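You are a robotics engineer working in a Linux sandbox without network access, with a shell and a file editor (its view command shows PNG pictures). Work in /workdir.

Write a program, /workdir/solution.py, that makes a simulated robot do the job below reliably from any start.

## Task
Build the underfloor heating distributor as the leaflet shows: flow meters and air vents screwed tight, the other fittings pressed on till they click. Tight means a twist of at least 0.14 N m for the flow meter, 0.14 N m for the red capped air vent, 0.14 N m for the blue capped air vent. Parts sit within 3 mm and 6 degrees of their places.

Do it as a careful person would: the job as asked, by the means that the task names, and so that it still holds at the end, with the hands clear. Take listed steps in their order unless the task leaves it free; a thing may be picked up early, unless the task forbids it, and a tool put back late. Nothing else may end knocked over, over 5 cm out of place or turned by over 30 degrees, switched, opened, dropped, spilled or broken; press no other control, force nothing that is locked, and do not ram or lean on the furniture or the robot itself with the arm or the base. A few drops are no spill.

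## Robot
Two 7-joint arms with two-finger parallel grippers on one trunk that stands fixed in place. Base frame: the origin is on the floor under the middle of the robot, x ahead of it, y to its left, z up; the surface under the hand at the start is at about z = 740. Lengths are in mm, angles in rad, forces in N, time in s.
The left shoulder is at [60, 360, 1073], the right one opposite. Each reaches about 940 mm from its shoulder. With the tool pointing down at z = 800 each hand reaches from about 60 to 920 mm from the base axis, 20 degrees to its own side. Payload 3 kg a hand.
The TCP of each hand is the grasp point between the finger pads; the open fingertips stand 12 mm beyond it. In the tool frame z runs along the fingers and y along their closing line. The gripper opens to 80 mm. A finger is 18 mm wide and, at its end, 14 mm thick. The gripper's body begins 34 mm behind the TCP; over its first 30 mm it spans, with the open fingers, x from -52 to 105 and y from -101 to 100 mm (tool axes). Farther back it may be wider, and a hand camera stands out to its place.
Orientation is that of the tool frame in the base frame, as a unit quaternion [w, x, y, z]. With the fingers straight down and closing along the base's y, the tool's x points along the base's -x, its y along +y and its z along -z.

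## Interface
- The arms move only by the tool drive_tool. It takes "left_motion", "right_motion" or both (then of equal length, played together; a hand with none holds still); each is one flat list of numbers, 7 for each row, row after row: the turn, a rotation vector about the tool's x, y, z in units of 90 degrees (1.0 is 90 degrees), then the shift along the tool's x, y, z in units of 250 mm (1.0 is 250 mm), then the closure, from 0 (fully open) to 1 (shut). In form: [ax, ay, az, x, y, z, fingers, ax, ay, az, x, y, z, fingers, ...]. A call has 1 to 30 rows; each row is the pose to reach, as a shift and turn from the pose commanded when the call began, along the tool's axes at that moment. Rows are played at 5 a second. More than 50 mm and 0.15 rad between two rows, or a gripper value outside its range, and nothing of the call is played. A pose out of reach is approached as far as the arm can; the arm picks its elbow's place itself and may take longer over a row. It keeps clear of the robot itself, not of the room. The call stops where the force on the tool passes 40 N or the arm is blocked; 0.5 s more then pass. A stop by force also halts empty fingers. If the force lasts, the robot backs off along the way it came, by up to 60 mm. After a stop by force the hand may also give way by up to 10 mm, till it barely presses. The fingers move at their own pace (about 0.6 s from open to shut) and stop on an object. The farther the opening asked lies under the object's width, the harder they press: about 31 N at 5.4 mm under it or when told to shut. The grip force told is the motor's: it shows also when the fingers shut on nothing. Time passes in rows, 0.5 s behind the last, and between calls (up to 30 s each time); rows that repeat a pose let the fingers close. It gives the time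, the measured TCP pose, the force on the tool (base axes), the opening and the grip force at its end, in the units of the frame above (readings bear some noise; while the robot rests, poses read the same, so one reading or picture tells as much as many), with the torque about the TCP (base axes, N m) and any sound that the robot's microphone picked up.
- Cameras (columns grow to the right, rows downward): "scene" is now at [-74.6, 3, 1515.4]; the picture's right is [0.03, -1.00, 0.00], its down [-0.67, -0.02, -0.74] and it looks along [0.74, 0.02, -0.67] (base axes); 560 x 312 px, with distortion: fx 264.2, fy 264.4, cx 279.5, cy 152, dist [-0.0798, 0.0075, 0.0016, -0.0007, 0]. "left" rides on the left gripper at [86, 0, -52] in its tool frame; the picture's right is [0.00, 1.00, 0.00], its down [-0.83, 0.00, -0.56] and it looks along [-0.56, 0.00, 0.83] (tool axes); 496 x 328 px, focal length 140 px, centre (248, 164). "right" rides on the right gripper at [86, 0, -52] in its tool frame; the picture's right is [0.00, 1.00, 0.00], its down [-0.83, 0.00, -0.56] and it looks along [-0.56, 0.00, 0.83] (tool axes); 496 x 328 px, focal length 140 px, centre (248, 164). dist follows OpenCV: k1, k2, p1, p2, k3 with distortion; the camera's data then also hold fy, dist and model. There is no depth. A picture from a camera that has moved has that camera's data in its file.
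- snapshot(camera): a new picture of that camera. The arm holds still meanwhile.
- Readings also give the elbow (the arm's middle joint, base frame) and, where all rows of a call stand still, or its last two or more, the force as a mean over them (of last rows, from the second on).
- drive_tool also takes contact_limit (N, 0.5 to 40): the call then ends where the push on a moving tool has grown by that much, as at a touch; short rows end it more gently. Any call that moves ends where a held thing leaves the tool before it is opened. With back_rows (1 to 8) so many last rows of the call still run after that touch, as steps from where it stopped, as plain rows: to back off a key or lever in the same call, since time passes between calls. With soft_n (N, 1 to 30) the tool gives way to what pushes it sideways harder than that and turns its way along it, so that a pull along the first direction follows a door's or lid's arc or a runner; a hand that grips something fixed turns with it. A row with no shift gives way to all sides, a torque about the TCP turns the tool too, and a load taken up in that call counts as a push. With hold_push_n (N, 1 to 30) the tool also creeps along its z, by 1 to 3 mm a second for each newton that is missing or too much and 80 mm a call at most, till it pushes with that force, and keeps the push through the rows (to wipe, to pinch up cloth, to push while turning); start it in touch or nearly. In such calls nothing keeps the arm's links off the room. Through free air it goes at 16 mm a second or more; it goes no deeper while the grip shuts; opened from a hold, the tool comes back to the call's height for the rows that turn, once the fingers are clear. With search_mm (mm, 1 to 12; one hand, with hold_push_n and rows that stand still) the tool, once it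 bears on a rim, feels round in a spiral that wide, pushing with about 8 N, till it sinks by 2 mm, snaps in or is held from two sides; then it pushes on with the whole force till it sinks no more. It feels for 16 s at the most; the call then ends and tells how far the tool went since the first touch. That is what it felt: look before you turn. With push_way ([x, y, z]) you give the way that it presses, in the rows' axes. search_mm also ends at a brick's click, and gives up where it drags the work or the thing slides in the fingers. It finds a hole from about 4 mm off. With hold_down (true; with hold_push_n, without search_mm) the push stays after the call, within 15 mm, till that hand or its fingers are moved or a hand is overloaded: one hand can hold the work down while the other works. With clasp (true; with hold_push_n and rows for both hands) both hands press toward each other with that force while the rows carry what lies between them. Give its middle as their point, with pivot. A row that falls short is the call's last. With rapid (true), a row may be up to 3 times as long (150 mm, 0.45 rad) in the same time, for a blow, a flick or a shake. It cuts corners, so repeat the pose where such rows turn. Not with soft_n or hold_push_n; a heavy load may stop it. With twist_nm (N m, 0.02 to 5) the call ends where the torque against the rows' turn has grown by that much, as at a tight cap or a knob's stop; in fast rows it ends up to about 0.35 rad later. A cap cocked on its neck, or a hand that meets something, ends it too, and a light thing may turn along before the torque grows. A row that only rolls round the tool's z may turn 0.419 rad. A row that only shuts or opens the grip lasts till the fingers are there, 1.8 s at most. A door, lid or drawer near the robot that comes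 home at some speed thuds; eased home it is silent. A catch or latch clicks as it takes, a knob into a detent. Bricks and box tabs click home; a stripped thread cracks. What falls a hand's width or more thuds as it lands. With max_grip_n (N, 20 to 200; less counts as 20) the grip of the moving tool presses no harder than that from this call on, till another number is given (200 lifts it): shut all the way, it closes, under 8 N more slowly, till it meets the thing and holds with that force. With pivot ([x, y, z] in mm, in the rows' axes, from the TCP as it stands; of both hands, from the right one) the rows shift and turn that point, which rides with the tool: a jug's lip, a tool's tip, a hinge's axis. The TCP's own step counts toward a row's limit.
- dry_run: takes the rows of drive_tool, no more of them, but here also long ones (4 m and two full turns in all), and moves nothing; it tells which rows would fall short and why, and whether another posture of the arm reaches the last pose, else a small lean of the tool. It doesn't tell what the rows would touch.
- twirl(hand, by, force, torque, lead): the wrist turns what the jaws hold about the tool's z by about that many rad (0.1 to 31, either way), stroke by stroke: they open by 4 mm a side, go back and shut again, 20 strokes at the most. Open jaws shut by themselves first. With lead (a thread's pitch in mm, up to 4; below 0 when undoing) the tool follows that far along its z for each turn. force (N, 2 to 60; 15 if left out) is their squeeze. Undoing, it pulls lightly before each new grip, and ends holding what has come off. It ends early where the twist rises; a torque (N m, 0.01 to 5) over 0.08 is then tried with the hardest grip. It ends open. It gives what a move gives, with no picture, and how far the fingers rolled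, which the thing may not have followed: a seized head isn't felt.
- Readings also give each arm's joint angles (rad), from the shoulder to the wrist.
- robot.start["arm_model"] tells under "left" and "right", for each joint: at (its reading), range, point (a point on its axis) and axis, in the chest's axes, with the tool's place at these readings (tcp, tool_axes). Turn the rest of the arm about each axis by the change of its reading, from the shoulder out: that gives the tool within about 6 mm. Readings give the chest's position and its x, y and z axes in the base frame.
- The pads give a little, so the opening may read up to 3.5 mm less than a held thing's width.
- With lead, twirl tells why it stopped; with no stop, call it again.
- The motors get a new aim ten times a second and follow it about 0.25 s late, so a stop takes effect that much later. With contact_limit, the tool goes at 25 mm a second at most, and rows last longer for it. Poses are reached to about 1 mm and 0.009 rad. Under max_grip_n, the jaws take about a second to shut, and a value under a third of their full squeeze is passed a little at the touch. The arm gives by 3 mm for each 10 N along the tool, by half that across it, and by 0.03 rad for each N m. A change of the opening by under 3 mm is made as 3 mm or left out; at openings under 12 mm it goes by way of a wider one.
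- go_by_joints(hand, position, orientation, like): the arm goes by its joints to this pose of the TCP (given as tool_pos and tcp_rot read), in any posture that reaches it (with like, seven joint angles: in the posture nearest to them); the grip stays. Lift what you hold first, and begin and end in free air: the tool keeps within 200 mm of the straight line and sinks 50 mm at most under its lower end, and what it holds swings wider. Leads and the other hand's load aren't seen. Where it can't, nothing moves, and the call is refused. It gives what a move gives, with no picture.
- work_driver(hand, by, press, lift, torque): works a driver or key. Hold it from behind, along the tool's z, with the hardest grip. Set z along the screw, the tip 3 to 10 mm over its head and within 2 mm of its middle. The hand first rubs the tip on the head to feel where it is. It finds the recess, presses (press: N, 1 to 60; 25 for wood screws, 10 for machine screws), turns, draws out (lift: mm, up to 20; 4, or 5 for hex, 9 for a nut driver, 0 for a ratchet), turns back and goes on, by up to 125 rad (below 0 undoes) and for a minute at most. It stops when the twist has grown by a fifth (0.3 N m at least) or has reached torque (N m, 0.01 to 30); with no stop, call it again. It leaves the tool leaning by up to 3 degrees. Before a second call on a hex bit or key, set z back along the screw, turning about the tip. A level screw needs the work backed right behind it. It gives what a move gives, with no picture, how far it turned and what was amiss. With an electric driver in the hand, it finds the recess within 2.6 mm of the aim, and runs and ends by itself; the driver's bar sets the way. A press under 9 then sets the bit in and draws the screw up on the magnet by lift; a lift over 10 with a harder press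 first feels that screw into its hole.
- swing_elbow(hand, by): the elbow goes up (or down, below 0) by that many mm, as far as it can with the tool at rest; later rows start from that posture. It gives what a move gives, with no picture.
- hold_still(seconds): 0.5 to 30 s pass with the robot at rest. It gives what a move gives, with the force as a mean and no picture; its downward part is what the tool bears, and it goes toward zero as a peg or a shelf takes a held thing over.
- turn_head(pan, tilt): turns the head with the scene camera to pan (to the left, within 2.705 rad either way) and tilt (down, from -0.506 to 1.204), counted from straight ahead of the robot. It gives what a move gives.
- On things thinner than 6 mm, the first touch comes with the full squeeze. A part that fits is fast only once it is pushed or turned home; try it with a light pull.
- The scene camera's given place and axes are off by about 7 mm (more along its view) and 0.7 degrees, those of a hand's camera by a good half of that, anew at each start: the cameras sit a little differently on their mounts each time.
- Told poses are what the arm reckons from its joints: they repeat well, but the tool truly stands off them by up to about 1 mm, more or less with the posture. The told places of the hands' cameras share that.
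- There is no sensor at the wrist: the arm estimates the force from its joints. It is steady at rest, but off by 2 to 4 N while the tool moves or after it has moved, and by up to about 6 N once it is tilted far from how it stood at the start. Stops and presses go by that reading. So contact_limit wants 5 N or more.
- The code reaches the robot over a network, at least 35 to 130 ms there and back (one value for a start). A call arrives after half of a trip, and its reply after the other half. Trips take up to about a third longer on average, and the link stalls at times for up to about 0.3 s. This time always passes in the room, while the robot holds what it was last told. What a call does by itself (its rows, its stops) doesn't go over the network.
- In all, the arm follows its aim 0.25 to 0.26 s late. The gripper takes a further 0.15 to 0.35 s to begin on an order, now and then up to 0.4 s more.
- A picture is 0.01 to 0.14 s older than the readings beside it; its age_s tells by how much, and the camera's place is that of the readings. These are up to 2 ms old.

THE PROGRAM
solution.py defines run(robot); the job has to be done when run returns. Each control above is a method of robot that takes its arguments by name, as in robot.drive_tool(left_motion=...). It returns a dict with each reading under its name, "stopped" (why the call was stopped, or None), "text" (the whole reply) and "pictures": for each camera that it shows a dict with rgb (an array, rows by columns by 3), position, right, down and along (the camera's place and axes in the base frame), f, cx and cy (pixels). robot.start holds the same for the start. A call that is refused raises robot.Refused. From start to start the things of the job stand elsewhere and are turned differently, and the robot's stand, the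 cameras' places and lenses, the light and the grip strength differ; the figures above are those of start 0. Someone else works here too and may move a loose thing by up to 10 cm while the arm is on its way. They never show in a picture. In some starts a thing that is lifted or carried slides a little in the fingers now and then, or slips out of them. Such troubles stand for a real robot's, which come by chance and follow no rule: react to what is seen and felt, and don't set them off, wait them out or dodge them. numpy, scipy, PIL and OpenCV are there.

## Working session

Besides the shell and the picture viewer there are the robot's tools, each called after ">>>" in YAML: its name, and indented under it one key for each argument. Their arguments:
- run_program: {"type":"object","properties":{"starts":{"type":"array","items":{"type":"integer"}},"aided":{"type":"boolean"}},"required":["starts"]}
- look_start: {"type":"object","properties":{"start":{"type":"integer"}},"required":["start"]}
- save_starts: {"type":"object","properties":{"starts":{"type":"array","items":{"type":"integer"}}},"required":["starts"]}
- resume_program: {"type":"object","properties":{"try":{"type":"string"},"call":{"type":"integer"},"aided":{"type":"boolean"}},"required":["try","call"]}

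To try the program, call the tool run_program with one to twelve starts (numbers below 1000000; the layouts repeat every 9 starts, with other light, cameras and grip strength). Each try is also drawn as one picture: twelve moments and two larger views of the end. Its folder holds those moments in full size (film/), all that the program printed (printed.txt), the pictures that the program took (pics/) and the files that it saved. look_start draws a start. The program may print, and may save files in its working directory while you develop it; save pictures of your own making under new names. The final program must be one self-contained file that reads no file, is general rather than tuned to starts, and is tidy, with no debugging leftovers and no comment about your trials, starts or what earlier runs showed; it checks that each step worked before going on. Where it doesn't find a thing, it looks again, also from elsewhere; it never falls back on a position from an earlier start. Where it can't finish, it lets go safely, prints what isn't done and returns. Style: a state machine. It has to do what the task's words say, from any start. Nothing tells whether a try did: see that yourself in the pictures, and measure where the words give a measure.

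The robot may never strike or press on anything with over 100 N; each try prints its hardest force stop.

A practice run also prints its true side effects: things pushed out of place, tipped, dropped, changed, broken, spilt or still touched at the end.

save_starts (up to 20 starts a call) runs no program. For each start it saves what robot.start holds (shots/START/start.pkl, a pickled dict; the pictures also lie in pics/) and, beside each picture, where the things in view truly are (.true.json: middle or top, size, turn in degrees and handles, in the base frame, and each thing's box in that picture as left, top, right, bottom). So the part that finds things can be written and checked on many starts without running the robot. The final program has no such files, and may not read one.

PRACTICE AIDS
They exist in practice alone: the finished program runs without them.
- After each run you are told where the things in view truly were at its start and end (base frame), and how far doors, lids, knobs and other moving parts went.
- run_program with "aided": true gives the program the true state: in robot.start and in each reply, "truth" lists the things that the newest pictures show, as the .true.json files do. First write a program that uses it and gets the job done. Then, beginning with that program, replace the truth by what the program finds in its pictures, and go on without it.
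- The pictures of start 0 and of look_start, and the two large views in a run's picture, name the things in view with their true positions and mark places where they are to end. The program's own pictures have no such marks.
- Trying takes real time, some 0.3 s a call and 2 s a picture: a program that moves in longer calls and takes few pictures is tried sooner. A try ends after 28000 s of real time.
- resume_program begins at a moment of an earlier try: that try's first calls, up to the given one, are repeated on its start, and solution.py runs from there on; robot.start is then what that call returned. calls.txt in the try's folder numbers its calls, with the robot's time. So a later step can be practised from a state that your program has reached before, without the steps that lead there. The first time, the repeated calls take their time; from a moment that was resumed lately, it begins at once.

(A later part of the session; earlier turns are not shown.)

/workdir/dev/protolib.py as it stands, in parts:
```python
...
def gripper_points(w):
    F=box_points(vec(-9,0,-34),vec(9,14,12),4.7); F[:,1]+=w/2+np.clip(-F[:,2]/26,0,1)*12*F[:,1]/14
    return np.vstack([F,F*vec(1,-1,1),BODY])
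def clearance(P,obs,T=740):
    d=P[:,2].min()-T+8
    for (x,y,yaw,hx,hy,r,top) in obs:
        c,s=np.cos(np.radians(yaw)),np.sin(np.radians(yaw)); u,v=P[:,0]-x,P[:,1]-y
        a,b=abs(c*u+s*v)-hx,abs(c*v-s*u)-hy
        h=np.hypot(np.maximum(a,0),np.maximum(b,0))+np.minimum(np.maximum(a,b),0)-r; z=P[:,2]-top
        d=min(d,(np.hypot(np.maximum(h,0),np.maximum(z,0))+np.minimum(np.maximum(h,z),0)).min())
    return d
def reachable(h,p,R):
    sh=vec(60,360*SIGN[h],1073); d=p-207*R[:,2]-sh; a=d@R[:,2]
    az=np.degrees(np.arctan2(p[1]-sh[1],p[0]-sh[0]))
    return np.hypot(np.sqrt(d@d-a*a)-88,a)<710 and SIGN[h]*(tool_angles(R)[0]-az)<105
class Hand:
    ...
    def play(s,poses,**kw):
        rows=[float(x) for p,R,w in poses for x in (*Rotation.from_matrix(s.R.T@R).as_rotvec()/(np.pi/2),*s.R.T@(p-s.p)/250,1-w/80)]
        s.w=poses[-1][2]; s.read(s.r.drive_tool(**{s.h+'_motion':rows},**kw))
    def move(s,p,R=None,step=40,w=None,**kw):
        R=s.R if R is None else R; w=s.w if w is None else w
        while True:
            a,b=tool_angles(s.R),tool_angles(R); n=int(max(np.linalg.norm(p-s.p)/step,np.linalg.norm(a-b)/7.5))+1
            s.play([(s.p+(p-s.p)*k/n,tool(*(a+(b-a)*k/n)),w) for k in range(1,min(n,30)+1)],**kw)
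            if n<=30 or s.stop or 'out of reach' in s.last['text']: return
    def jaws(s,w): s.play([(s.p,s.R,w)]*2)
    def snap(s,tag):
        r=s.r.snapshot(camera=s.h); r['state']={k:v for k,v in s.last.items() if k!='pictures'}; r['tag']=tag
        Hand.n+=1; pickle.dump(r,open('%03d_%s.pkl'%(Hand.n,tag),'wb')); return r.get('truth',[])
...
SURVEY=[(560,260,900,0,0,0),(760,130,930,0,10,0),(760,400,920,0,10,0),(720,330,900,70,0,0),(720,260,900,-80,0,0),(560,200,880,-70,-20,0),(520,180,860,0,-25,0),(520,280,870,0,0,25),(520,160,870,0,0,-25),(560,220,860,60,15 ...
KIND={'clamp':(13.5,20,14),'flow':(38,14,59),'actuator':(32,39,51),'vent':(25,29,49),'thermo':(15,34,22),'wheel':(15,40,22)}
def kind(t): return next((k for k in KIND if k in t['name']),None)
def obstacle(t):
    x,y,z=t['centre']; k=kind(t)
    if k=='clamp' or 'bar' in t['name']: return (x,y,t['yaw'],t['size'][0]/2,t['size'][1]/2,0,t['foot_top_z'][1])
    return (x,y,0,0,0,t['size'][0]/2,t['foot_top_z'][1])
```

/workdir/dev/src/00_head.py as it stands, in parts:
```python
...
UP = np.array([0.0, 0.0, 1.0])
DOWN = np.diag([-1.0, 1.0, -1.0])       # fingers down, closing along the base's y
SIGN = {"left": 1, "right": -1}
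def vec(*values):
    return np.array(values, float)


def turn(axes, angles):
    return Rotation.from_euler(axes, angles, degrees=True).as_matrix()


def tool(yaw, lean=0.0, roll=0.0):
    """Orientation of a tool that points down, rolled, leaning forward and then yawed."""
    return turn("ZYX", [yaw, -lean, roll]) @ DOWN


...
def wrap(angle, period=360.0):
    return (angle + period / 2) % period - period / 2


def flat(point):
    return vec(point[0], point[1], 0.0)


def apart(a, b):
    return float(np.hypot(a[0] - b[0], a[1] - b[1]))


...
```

View /workdir/start0/pics/000_scene.png

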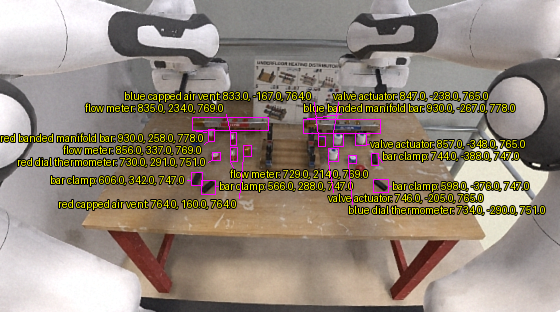

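```bash
cd /workdir && cat dev/proto.py | sed -n 40,200p; cat dev/cal0.py; cat dev/geo.py; cat dev/show.py; ls runs/022_start3 | head -80
```

```text
        Hand.n+=1; pickle.dump(r,open('%03d_%s.pkl'%(Hand.n,tag),'wb')); return r.get('truth',[])
Hand.n=0
SURVEY=[(560,260,900,0,0,0),(760,130,930,0,10,0),(760,400,920,0,10,0),(720,330,900,70,0,0),(720,260,900,-80,0,0),(560,200,880,-70,-20,0),(520,180,860,0,-25,0),(520,280,870,0,0,25),(520,160,870,0,0,-25),(560,220,860,60,15,0)]
KIND={'clamp':(13.5,20,14),'flow':(38,14,59),'actuator':(32,39,51),'vent':(25,29,49),'thermo':(15,34,22),'wheel':(15,40,22)}
def kind(t): return next((k for k in KIND if k in t['name']),None)
def obstacle(t):
    x,y,z=t['centre']; k=kind(t)
    if k=='clamp' or 'bar' in t['name']: return (x,y,t['yaw'],t['size'][0]/2,t['size'][1]/2,0,t['foot_top_z'][1])
    return (x,y,0,0,0,t['size'][0]/2,t['foot_top_z'][1])
def run(robot):
    H={h:Hand(robot,h) for h in SIGN}; things=[]; force=[]; rng=np.random.default_rng(1)
    for h,a in H.items():
        s=SIGN[h]
        for x,y,z,yaw,lean,roll in SURVEY:
            a.move(vec(x,s*y,z),tool(s*yaw,lean,s*roll))
            for t in a.snap('survey'):
                if 'leaflet' not in t['name'] and not any(u['name']==t['name'] and apart(u['centre'],t['centre'])<15 for u in things): things.append(t)
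        a.move(vec(480,s*450,950),DOWN)
    print(len(things),'things'); yb=[t for t in things if 'red banded' in t['name']][0]['centre'][1]-282.5
    fixed=[(758,yb,0,97,124,0,752),(710,yb,0,28,98,0,820),(806,yb,0,28,98,0,848)]
    def rel(a,name):
        T=[t for t in a.snap('held') if t['name']==name]
        if not T: return 'unseen'
        t=min(T,key=lambda t:np.linalg.norm(vec(*t['centre'])-a.p)); return '%.0f %.0f %.0f t%d'%(*(vec(*t['centre'])-a.p),t['tilt'])
    def carry(a,t,p,R,op):
        out=[]; o0=a.o; hi=880 if kind(t) else 900; mid=vec(720 if kind(t) else 790,yb+SIGN[a.h]*(130 if kind(t) else 60),hi+20)
        for q,st,look in ((p+50*UP,25,1),(flat(p)+hi*UP,40,0),(mid,40,1),(flat(p)+hi*UP,40,0),(p+25*UP,25,1),(p,5,0)):
            a.move(q,R,step=st,**({'contact_limit':8} if st==5 else {}))
            if look: out.append(rel(a,t['name']))
            if abs(a.o-o0)>3:
                a.jaws(op); a.move(flat(a.p)+930*UP); robot.hold_still(seconds=1.5); a.move(vec(min(a.p[0],760),a.p[1],930),DOWN)
                T=[u for u in a.snap('lost') if u['name']==t['name'] and not any(v is not t and v['name']==u['name'] and apart(v['centre'],u['centre'])<15 for v in things)]
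                print('LOST',t['name'],t['centre'],'towards',q,[(u['centre'],u['tilt']) for u in T])
                if T:
                    t.update(T[0]); c=t['centre']
                    for yaw in (-50,50):
                        a.move(vec(min(c[0],800),np.clip(c[1]*SIGN[a.h],-50,600)*SIGN[a.h],890),tool(yaw,10)); a.snap('lying')
                return False
        a.jaws(op); print(int(a.last['time']),a.h[0],t['name'][:14],' | '.join(out)); return True
    for h,name in (('left','red banded'),('right','blue banded')):
        a=H[h]; s=SIGN[h]; t=[t for t in things if name in t['name']][0]; obs=[obstacle(u) for u in things if u is not t]+fixed; best=None
        for tilt in (35,38):
          for lean in (0,12,-12):
            for dy in range(-30,40,6):
                R=turn('y',-tilt)@turn('x',lean)@tool(s*90); p=vec(*t['centre'])+vec(0,dy,4)-3.5*R[:,2]
                if not reachable(h,p,R): continue
                c=min(min(clearance(gripper_points(60)@R.T+p-d*R[:,2],obs) for d in (0,25,50)),10)-abs(dy)*.05
                if best is None or c>best[0]: best=c,p,R
        if best is None or best[0]<0: print('no grasp',name,best and best[0]); continue
        _,p,R=best; a.move(vec(780,p[1],950),R,w=60); a.move(p-80*R[:,2],R); a.snap('barhover'); a.move(p-30*R[:,2],R); a.move(p,R,step=10,contact_limit=8); a.jaws(0); 
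        if carry(a,t,p,R,60): a.move(p-80*R[:,2],R)
        a.move(flat(a.p)+950*UP); a.move(vec(480,s*450,950),DOWN)
    order=sorted([t for t in things if kind(t)],key=lambda t:list(KIND).index(kind(t)))
    for t in order:
        k=kind(t); hg,w,top=KIND[k]; h='left' if t['centre'][1]>yb else 'right'; a=H[h]
        for tr in range(3):
            obs=[obstacle(u) for u in things if u is not t and apart(u['centre'],t['centre'])<330]+fixed; G=gripper_points(w+14); best=None
            for lean in (0,8,15,22):
                for yaw in ([wrap(t['yaw']+90,180)] if k=='clamp' else range(-90,91,15)):
                    R=tool(yaw,lean); p=flat(t['centre'])+(740+hg)*UP-3.5*R[:,2]
                    if not (reachable(h,p,R) and reachable(h,flat(p)+950*UP,R)): continue
                    c=min(clearance(G@R.T+p,obs),8)+rng.random()*2
                    if best is None or c>best[0]: best=c,p,R
            if best is None or best[0]<3: print('no grasp',t['name'],t['centre'],best and best[0]); break
            _,p,R=best; a.move(flat(a.p)+950*UP); a.move(flat(p)+950*UP,R,w=w+14); a.move(flat(p)+(740+top+35)*UP,R)
            def moved(T):
                T=[u for u in T if u['name']==t['name'] and not any(v is not t and v['name']==u['name'] and apart(v['centre'],u['centre'])<15 for v in things)]
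                if not T: return False
                u=min(T,key=lambda u:apart(u['centre'],t['centre']))
                if apart(u['centre'],t['centre'])>2: print('moved',t['name'],t['centre'],u['centre'],u['tilt'],a.p); t.update(u); return True
            if moved(a.snap('hover')): continue
            a.move(p,R,step=10,contact_limit=8)
            if moved(a.snap('down')): continue
            a.jaws(0); force.append(a.last[h+'_finger_force'])
            if a.o<5: print('empty'); a.jaws(w+14); continue
            
            if carry(a,t,p,R,w+14): a.move(p+70*UP,R)
            break
        a.move(flat(a.p)+950*UP); a.move(vec(520,SIGN[h]*420,950),DOWN)
    print('grip',np.median(force))
import pickle,glob,numpy as np,sys,cv2
sys.path.insert(0,'/workdir/dev')
from lib0 import *
from scipy.optimize import least_squares
np.set_printoptions(precision=3,suppress=True,linewidth=200)
MOUNT_R=Rot.from_rotvec([-0.468,-0.468,1.5187]).as_matrix(); MOUNT_T=np.array([86.5,0,-51.8])
class View:
    def __init__(s,f,mode='cam'):
        r=pickle.load(open(f,'rb')); h=list(r['pictures'])[0]; p=r['pictures'][h]; s.h=h; s.name=f
        s.rgb=p['rgb']; s.f0=p['f']; s.c0=np.array([p['cx'],p['cy']]); st=r['state']; s.st=st
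        s.tR=q2R(st[h+'_tcp_rot']); s.tp=np.array(st[h+'_tool_pos'])
        C=np.stack([p['right'],p['down'],p['along']],1); u,_,vt=np.linalg.svd(C); s.R0=u@vt; s.p0=np.array(p['position'])
        if mode=='tool': s.p0=s.tp+s.R0@MOUNT_R.T@MOUNT_T
        s.set(np.zeros(10))
    def set(s,x):
        s.R=s.R0@Rot.from_rotvec(x[3:6]/100).as_matrix(); s.p=s.p0+s.R0@x[:3]; s.f=s.f0+x[6]; s.c=s.c0+x[7:9]; s.k=x[9]/100
    def proj(s,P):
        q=(np.asarray(P,float)-s.p)@s.R; n=q[...,:2]/np.maximum(q[...,2:],1e-3)
        n=n*(1+s.k*(n**2).sum(-1,keepdims=True)); return n*s.f+s.c
    def rays(s,uv):
        d=(np.asarray(uv,float)-s.c)/s.f; n=d
        for _ in range(4): n=d/(1+s.k*(n**2).sum(-1,keepdims=True))
        return np.concatenate([n,np.ones_like(n[...,:1])],-1)@s.R.T
    def hit(s,uv,z):
        d=s.rays(uv); return s.p+d*((z-s.p[2])/d[...,2:])
X0,X1,Y0,Y1=330,900,-560,560
def rect(v,z):
    gx,gy=np.meshgrid(np.arange(X0,X1),np.arange(Y0,Y1),indexing='ij')
    P=np.stack([gx,gy,np.full(gx.shape,z)],-1).astype(float); uv=v.proj(P).astype(np.float32)
    g=np.log(v.rgb.astype(np.float32)[...,2]+8)
    im=cv2.remap(g,uv[...,0],uv[...,1],cv2.INTER_CUBIC)
    d=(P-v.p)@v.R[:,2]
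    u,w=uv[...,0],uv[...,1]
    foot=np.maximum(np.hypot(np.gradient(u,axis=0),np.gradient(w,axis=0)),1e-6),np.maximum(np.hypot(np.gradient(u,axis=1),np.gradient(w,axis=1)),1e-6)
    res=1/np.minimum(*foot)
    ok=(d>20)&(u>3)&(u<492)&(w>3)&(w<200)&(res<3.0)
    c=cv2.remap(v.rgb,uv[...,0],uv[...,1],cv2.INTER_LINEAR).astype(np.float32)+1
    r_,g_,b_=c[...,0],c[...,1],c[...,2]
    obj=(b_>r_*1.15)|(g_<r_*0.55)|(c.max(-1)<55)|(b_<0.3*r_)
    ok&=~(cv2.dilate(obj.astype(np.uint8),np.ones((15,15)))>0)
    ok&=~((gx>640)&(abs(gy+18)<150))
    hp=cv2.GaussianBlur(im,(0,0),1.3)-cv2.GaussianBlur(im,(0,0),6)
    return hp,cv2.erode(ok.astype(np.uint8),np.ones((33,33)))>0,res
def match(views,z,search):
    R=[rect(v,z) for v in views]; H=14
    res=np.stack([np.where(r[1],r[2],9) for r in R]); best=res.argmin(0); cnt=(res<9).sum(0)
    score=np.zeros(cnt.shape,np.float32)
    for i,r in enumerate(R): score=np.where((best==i)&(cnt>=2),cv2.cornerMinEigenVal(r[0],15),score)
    pk=(score==cv2.dilate(score,np.ones((21,21))))&(score>0); I,J=np.nonzero(pk); o=np.argsort(-score[I,J])[:150]
    obs=[]
    for k,(i,j) in enumerate(zip(I[o],J[o])):
        m=H+search
        if i<m or j<m or i+m+1>X1-X0 or j+m+1>Y1-Y0: continue
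        T=R[best[i,j]][0][i-H:i+H+1,j-H:j+H+1]; got=[]
        for n,r in enumerate(R):
            if not r[1][i,j]: continue
            c=cv2.matchTemplate(r[0][i-m:i+m+1,j-m:j+m+1],T,cv2.TM_CCOEFF_NORMED)
            a,b=np.unravel_index(c.argmax(),c.shape)
            if c[a,b]<0.75 or min(a,b)==0 or max(a,b)==2*search: continue
            g=np.array([c[a+1,b]-c[a-1,b],c[a,b+1]-c[a,b-1]])/2; xy=(c[a+1,b+1]+c[a-1,b-1]-c[a+1,b-1]-c[a-1,b+1])/4
            Hs=np.array([[c[a+1,b]+c[a-1,b]-2*c[a,b],xy],[xy,c[a,b+1]+c[a,b-1]-2*c[a,b]]]); d=-np.linalg.solve(Hs,g)
            if abs(d).max()>1: continue
            got.append((k,n,*views[n].proj([X0+i+a-search+d[0],Y0+j+b-search+d[1],z]),r[2][i,j]))
        if len(got)>1: obs+=got
    return np.array(obs)
def solve(views,obs,x0,free,pv=0):
    K=np.unique(obs[:,0],return_inverse=True)[1]; N=obs[:,1].astype(int); w=1/(0.3+0.3*obs[:,4])
    def fun(y,full=False):
        x=x0.copy(); x[free]=y[:len(free)]; P=np.zeros((len(obs),2)); e=y[len(free):].reshape(-1,3) if pv else np.zeros((len(views),3))
        for n,v in enumerate(views):
            v.set(x); v.p=v.p+e[n]; P[N==n]=v.hit(obs[N==n,2:4],740+x[10])[:,:2]
        M=np.stack([np.bincount(K,P[:,a]*w*w)/np.bincount(K,w*w) for a in (0,1)],1)
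        if full: return P-M[K],x,e
        return np.r_[((P-M[K])*w[:,None]).ravel(),e.ravel()/max(pv,1e-9)]
    s=least_squares(fun,np.r_[x0[free],np.zeros(3*len(views) if pv else 0)],loss='cauchy',f_scale=0.7)
    r,x,e=fun(s.x,True)
    return x,r,N,e,s
if __name__=='__main__':
  out={}
  for h in 'rl':
    views=[View(f) for f in sorted(glob.glob('runs/005_start0/%s*.pkl'%h))]
    x=np.zeros(11)
    for search in (12,4,3):
        obs=match(views,740+x[10],search); x,r,N,e,s=solve(views,obs,x,[0,1,2,3,4,5,6,10])
        print(h,len(obs),x,np.median(np.linalg.norm(r,axis=1)),s.cost)
    for mode in ('cam','tool'):
      vs=[View(v.name,mode) for v in views]
      for free,pv in (([0,1,2,3,4,5,10],0),([0,1,2,3,4,5,6,10],0),([0,1,2,3,4,5,7,8,10],0),(list(range(11)),0),(list(range(11)),0.3)):
        x1,r,N,e,s=solve(vs,obs,np.zeros(11),free,pv); print(mode,pv,x1,np.median(np.linalg.norm(r,axis=1)).round(3),round(s.cost,1))
        if pv==0 and len(free)==11: out[h,mode]=x1
      print(e.T)
  pickle.dump(out,open('dev/cal_run5.pkl','wb'))
from cal0 import *
import os
def load5():
    fn='/workdir/dev/cal5.pkl'
    V={os.path.basename(f)[:3]:View(f) for f in sorted(glob.glob('/workdir/runs/005_start0/[lr]*.pkl'))}
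    if not os.path.exists(fn):
        out={}
        for h in 'rl':
            views=[v for k,v in V.items() if k[0]==h]; x=np.zeros(11); x[7:9]=-.5
            for search in (12,4,3):
                obs=match(views,740+x[10],search); x,r,N,e,s=solve(views,obs,x,[0,1,2,3,4,5,10],0.3)
            out[h]=x; print(x)
        pickle.dump(out,open(fn,'wb'))
    out=pickle.load(open(fn,'rb'))
    for k,v in V.items(): v.set(out[k[0]])
    return V,out
def tri(rs):
    A=0;b=0
    for o,d in rs:
        d=d/np.linalg.norm(d);M=np.eye(3)-np.outer(d,d);A=A+M;b=b+M@o
    return np.linalg.solve(A,b)
def ortho(v,o,a,b,la,lb,s=4,grid=10):
    """plane picture: origin o (top left), unit axes a (right), b (down), lengths"""
    o,a,b=map(lambda x:np.array(x,float),(o,a,b))
    i,j=np.meshgrid(np.arange(int(la*s))/s,np.arange(int(lb*s))/s)
    uv=v.proj(o+i[...,None]*a+j[...,None]*b).astype(np.float32)
    im=cv2.remap(np.ascontiguousarray(v.rgb[...,::-1]),uv[...,0],uv[...,1],cv2.INTER_CUBIC)
    im=(255*(im/255.)**0.7).astype(np.uint8)
    ov=im.copy()
    for ax,l,hor in ((a,la,0),(b,lb,1)):
        k=np.argmax(abs(ax))
        for t in np.arange(0,l,1):
            c=o[k]+t*ax[k]
            if abs(c/grid-round(c/grid))<1e-6:
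                p=int(t*s)
                cv2.line(ov,(0,p) if hor else (p,0),(9999,p) if hor else (p,9999),(0,255,0),1)
    im=cv2.addWeighted(im,.8,ov,.2,0)
    for ax,l,hor in ((a,la,0),(b,lb,1)):
        k=np.argmax(abs(ax))
        for t in np.arange(0,l,1):
            c=o[k]+t*ax[k]
            if abs(c/grid-round(c/grid))<1e-6 and (hor or s*grid>35 or round(c/grid)%2==0):
                p=int(t*s); cv2.putText(im,'%d'%c,(0,p+4) if hor else (p-12,12),0,.4,(0,255,255),1)
    return im
import sys,pickle,cv2,numpy as np
# usage: show.py out scale rot(0/1) cols files...
out,scale,rot,cols=sys.argv[1],float(sys.argv[2]),int(sys.argv[3]),int(sys.argv[4])
ims=[]
for f in sys.argv[5:]:
    crop=None
    if ':' in f: f,c=f.split(':');crop=[int(x) for x in c.split(',')]
    if f.endswith('pkl'):
        r=pickle.load(open(f,'rb')); im=list(r['pictures'].values())[0]['rgb'][:,:,::-1]
    else: im=cv2.imread(f)
    if crop: im=im[crop[1]:crop[3],crop[0]:crop[2]]
    if rot: im=im[::-1,::-1]
    ims.append(cv2.resize(np.ascontiguousarray(im),None,fx=scale,fy=scale,interpolation=cv2.INTER_CUBIC))
H=max(i.shape[0] for i in ims);W=max(i.shape[1] for i in ims)
rows=(len(ims)+cols-1)//cols
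o=np.zeros((rows*H,cols*W,3),np.uint8)
for k,i in enumerate(ims): o[k//cols*H:k//cols*H+i.shape[0],k%cols*W:k%cols*W+i.shape[1]]=i
cv2.imwrite(out,o)
001_survey.pkl
002_survey.pkl
003_survey.pkl
004_survey.pkl
005_survey.pkl
006_survey.pkl
007_survey.pkl
008_survey.pkl
009_survey.pkl
010_survey.pkl
011_survey.pkl
012_survey.pkl
013_survey.pkl
014_survey.pkl
015_survey.pkl
016_survey.pkl
017_survey.pkl
018_survey.pkl
019_survey.pkl
020_survey.pkl
021_barhover.pkl
022_held.pkl
023_held.pkl
024_lost.pkl
025_lying.pkl
026_lying.pkl
027_hover.pkl
028_down.pkl
029_held.pkl
030_held.pkl
031_held.pkl
032_hover.pkl
033_down.pkl
034_held.pkl
035_held.pkl
036_held.pkl
037_hover.pkl
038_down.pkl
039_held.pkl
040_held.pkl
041_held.pkl
042_hover.pkl
043_down.pkl
044_held.pkl
045_held.pkl
046_held.pkl
047_hover.pkl
048_down.pkl
049_held.pkl
050_held.pkl
051_held.pkl
052_hover.pkl
053_down.pkl
054_held.pkl
055_held.pkl
056_held.pkl
057_hover.pkl
058_hover.pkl
059_down.pkl
060_held.pkl
061_held.pkl
062_held.pkl
063_hover.pkl
064_down.pkl
065_held.pkl
066_held.pkl
067_held.pkl
068_hover.pkl
069_down.pkl
070_held.pkl
071_held.pkl
072_held.pkl
073_hover.pkl
074_down.pkl
075_held.pkl
076_held.pkl
077_held.pkl
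078_hover.pkl
079_down.pkl
080_held.pkl
```

```bash
cd /workdir && python dev/show.py v/a.png 1.3 1 3 runs/022_start4/00{1,2,3,4,5,6}_survey.pkl runs/022_start4/01{2,3,4}_survey.pkl
```

```text
(no output)
```

View /workdir/v/a.png

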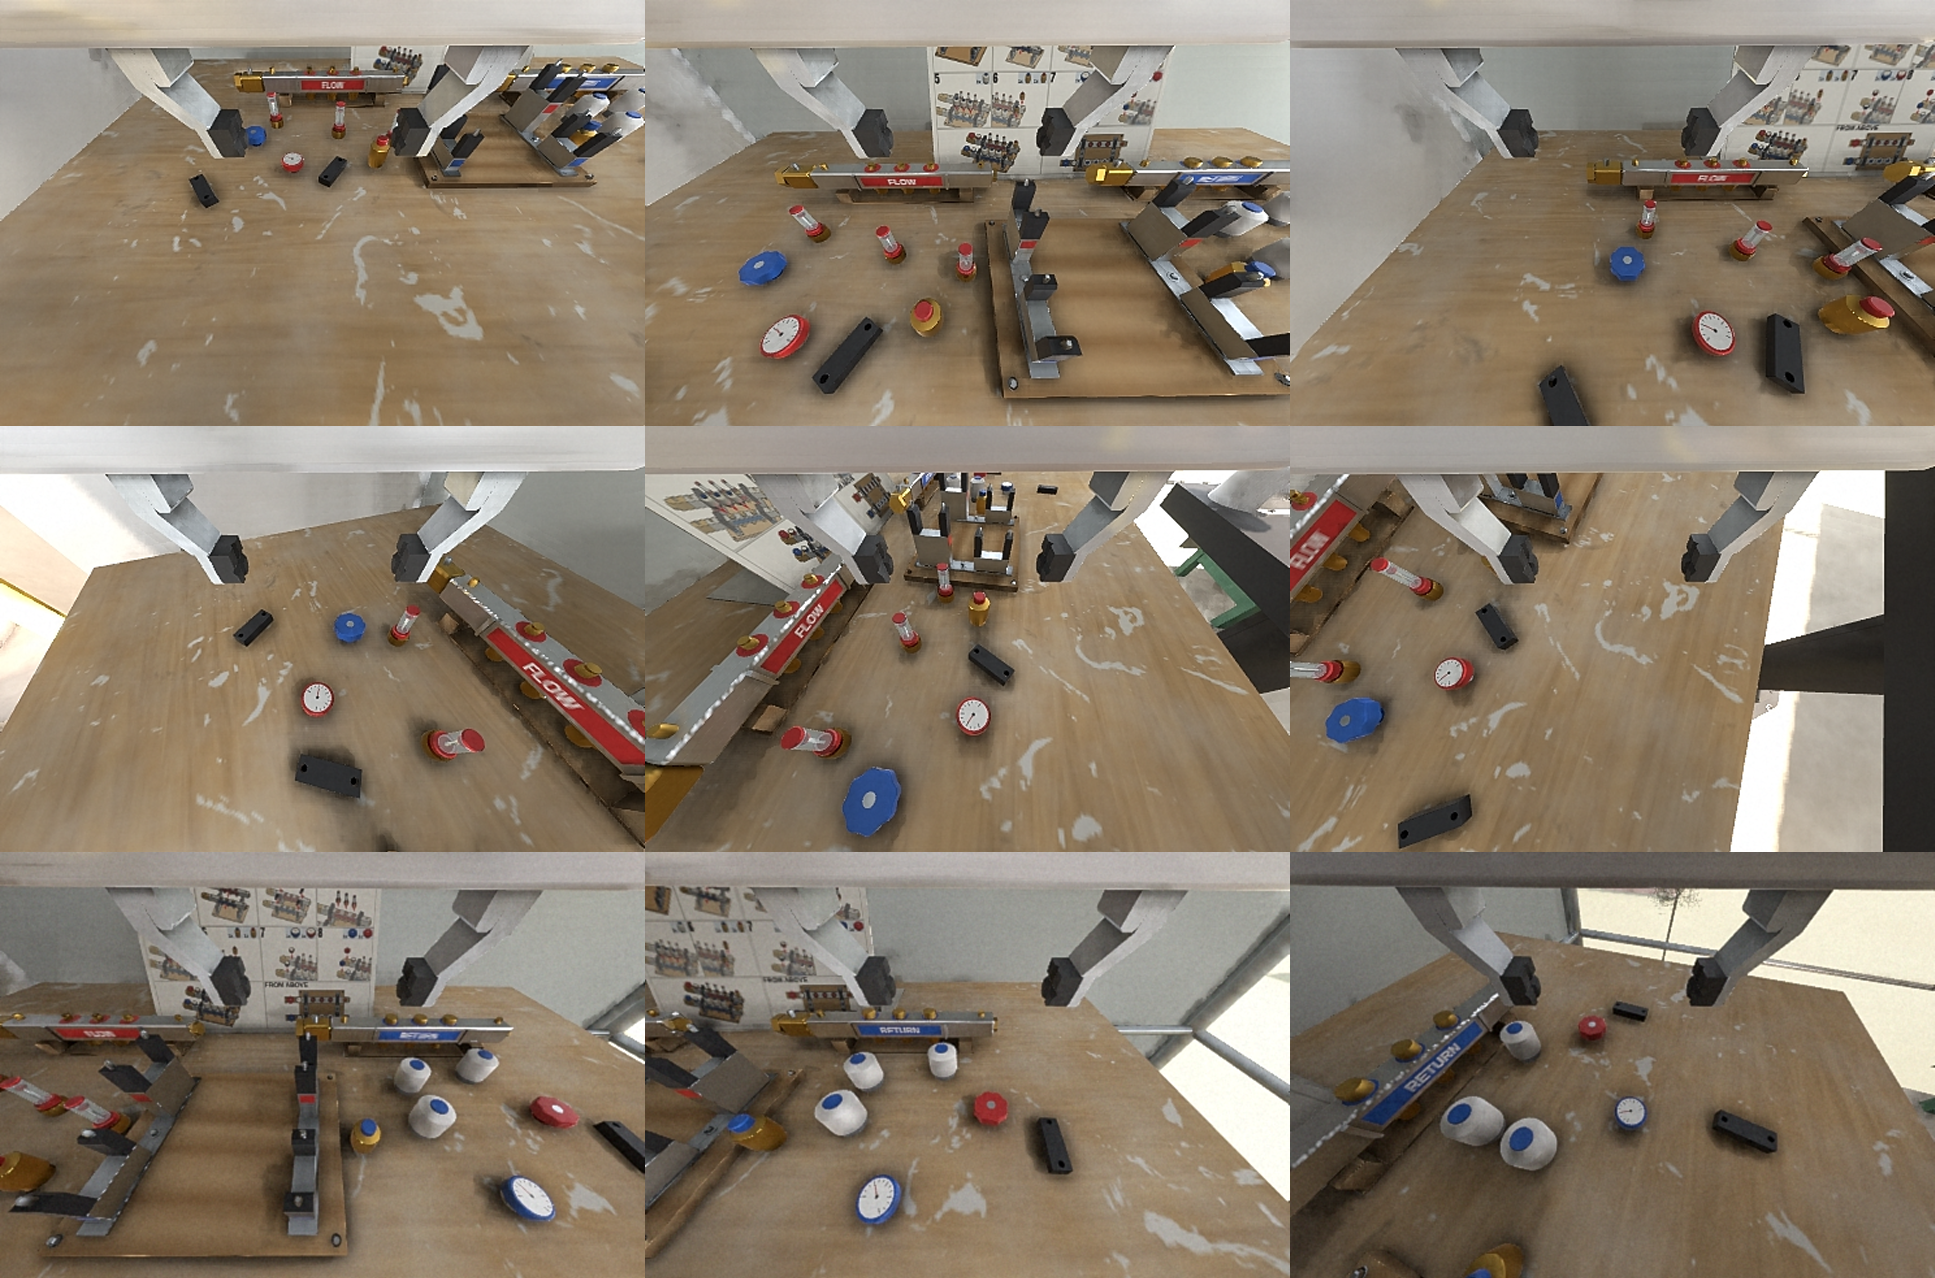

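```bash
cd /workdir && cat > dev/e12.py <<'EOF'
def stretch(h,p,R):
    sh=vec(60,360*SIGN[h],1073); d=p-207*R[:,2]-sh; a=d@R[:,2]
    return np.hypot(np.sqrt(d@d-a*a)-88,a)
def run(robot):
    H={h:Hand(robot,h) for h in SIGN}; things=[]
    def note(T):
        for t in T:
            if 'leaflet' not in t['name'] and not any(u['name']==t['name'] and apart(u['centre'],t['centre'])<15 for u in things): things.append(t)
    for h,a in H.items():
        s=SIGN[h]
        for x,y,z,yaw,lean,roll in SURVEY[1:3]:
            a.move(vec(x,s*y,z),tool(s*yaw,lean,s*roll)); note(a.snap('survey'))
        a.move(vec(480,s*450,950),DOWN)
    yb=[t for t in things if 'red banded' in t['name']][0]['centre'][1]-282.5
    fixed=[(758,yb,0,97,124,0,752),(710,yb,0,28,98,0,820),(806,yb,0,28,98,0,848)]
    spots={h:[vec(x,yb+SIGN[h]*y,0) for x in (520,460) for y in (180,250,320,390,460)] for h in SIGN}
    def shift(a,t):
        k=kind(t); hg,w,top=KIND[k]; h=a.h
        for tr in range(3):
            obs=[obstacle(u) for u in things if u is not t and apart(u['centre'],t['centre'])<330]+fixed; G=gripper_points(w+14); best=None
            for lean in (0,8,15,22):
                for yaw in ([wrap(t['yaw']+90,180)] if k=='clamp' else range(-90,91,15)):
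                    R=tool(yaw,lean); p=flat(t['centre'])+(740+hg)*UP-3.5*R[:,2]
                    if not (reachable(h,p,R) and reachable(h,flat(p)+900*UP,R)): continue
                    c=min(clearance(G@R.T+p,obs),8)
                    if best is None or c>best[0]: best=c,p,R
            if best is None or best[0]<2: return False
            _,p,R=best; a.move(flat(a.p)+900*UP); a.move(flat(p)+900*UP,R,w=w+14); a.move(flat(p)+(740+top+35)*UP,R)
            a.move(p,R,step=10,contact_limit=8)
            T=[u for u in a.snap('down') if u['name']==t['name'] and not any(v is not t and v['name']==u['name'] and apart(v['centre'],u['centre'])<15 for v in things)]
            if T:
                u=min(T,key=lambda u:apart(u['centre'],t['centre']))
                if apart(u['centre'],t['centre'])>2: print('moved',t['name']); t.update(u); continue
            a.jaws(0); q=spots[h].pop(0)+p[2]*UP
            for z,st in ((p+75*UP,25),(q+75*UP,40),(q+15*UP,20),(q,5)):
                a.move(z,R,step=st,**({'contact_limit':8} if st==5 else {}))
                if a.o<5: print('LOST',t['name']); break
            a.jaws(w+14); a.move(flat(a.p)+900*UP); t['centre']=[q[0],q[1],t['centre'][2]]; return True
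    for h,name,seat in (('left','red banded',vec(806,yb,824)),('right','blue banded',vec(710,yb,796))):
        a=H[h]; s=SIGN[h]; t=[t for t in things if name in t['name']][0]; c=vec(*t['centre'])+vec(0,3,4); best=None
        def T(tag=''):
            u=[u for u in a.snap('bar') if name in u['name']][0]
            print('  ',tag,'o',a.o,'rel',vec(*u['centre'])-a.p,'tilt',u['tilt'],'yaw',u['yaw'],a.last[h+'_wrist_force']); return u
        for lam in (10,16,22):
            for th in range(24,38,2):
                G=lambda l:turn('y',-th)@turn('x',-s*l)@tool(s*90); R=G(lam); R1=turn('x',-s*lam)@tool(s*90)
                if max(stretch(h,c-3.5*R[:,2],G(l)) for l in (lam,lam-12))<715 and stretch(h,seat+vec(0,25,0)-3.5*R1[:,2],R1)<715:
                    if best is None or th<best[0]: best=th,lam
        if best is None: print('unreachable',name); best=36,22
        th,lam=best; R=G(lam-12); p=c-3.5*R[:,2]; R1=turn('x',-s*lam)@tool(s*90); print(name,best)
        P=np.vstack([gripper_points(60)@G(l).T+p-d*R[:,2] for l,d in ((lam,0),(lam-12,0),(lam-12,30),(lam-12,60))])
        def blocks(u):
            x,y,z=u['centre']
            return clearance(P[P[:,2]>745],[obstacle(u)],0)<6 or (abs(x-seat[0])<50 and -190<y-yb<235 and u['foot_top_z'][1]>seat[2]-30)
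        todo=[u for u in things if kind(u) and blocks(u)]; print('clear',len(todo))
        for k in range(2):
            for u in list(todo):
                b=H['left' if u['centre'][1]>yb else 'right']
                if shift(b,u): todo.remove(u)
                if b is not a: b.move(vec(480,SIGN[b.h]*450,950),DOWN)
        if todo: print('blocked'); continue
        a.move(vec(760,p[1],930),R,w=60); a.move(p-70*R[:,2],R); T('hover'); a.move(p-20*R[:,2],R); a.move(p,R,step=8,contact_limit=8); a.play([(a.p,a.R,0)]*4)
        R0=a.R
        for k in range(4):
            R0=G(lam-12) ; a.play([(p,G(lam-12+d),0) for d in ((6,12,6,0,6,12) if k==0 else (6,0,6,12,6,0,6,12))])
            if a.o<33: break
        T('rocked %d'%k)
        if a.o>33: a.play([(a.p,a.R,w) for w in (34,37,40,43,46,50,60)]); a.move(a.p-70*R[:,2],R); a.move(vec(480,s*450,950),DOWN); continue
        R=G(lam); a.move(vec(915,a.p[1],850),R,step=12); T('lifted')
        ok=a.o>30
        if ok: a.move(vec(800,a.p[1],seat[2]+70),R1,step=25); u=T('level'); ok=a.o>30
        if ok: a.move(seat+vec(0,25,70),R1,step=30); u=T('above'); ok=a.o>30
        if ok:
            for k in range(2):
                a.move(a.p+seat+vec(0,22.5,42)-vec(*u['centre']),turn('z',-wrap(u['yaw'],180))@a.R,step=10); u=T('near')
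            q=a.p.copy(); Rq=a.R
            for dx,dy in ((0,0),(1.2,0),(-1.2,0),(0,1.5),(0,-1.5),(1.2,1.5),(-1.2,1.5),(1.2,-1.5),(-1.2,-1.5)):
                a.move(q+vec(dx,dy,-8),Rq,step=5); a.move(q+vec(dx,dy,-52),Rq,step=4,contact_limit=10); print('   peck',dx,dy,a.p-q,a.last[h+'_wrist_force'])
                if q[2]-a.p[2]>42: break
            a.jaws(52); u=T('seated'); print(u['centre'],yb)
        else: print('BAR LOST'); a.jaws(60)
        a.move(flat(a.p)+950*UP); a.move(vec(480,s*450,950),DOWN)
EOF
cat dev/src/00_head.py dev/protolib.py dev/e12.py > solution.py
```

```text
(no output)
```

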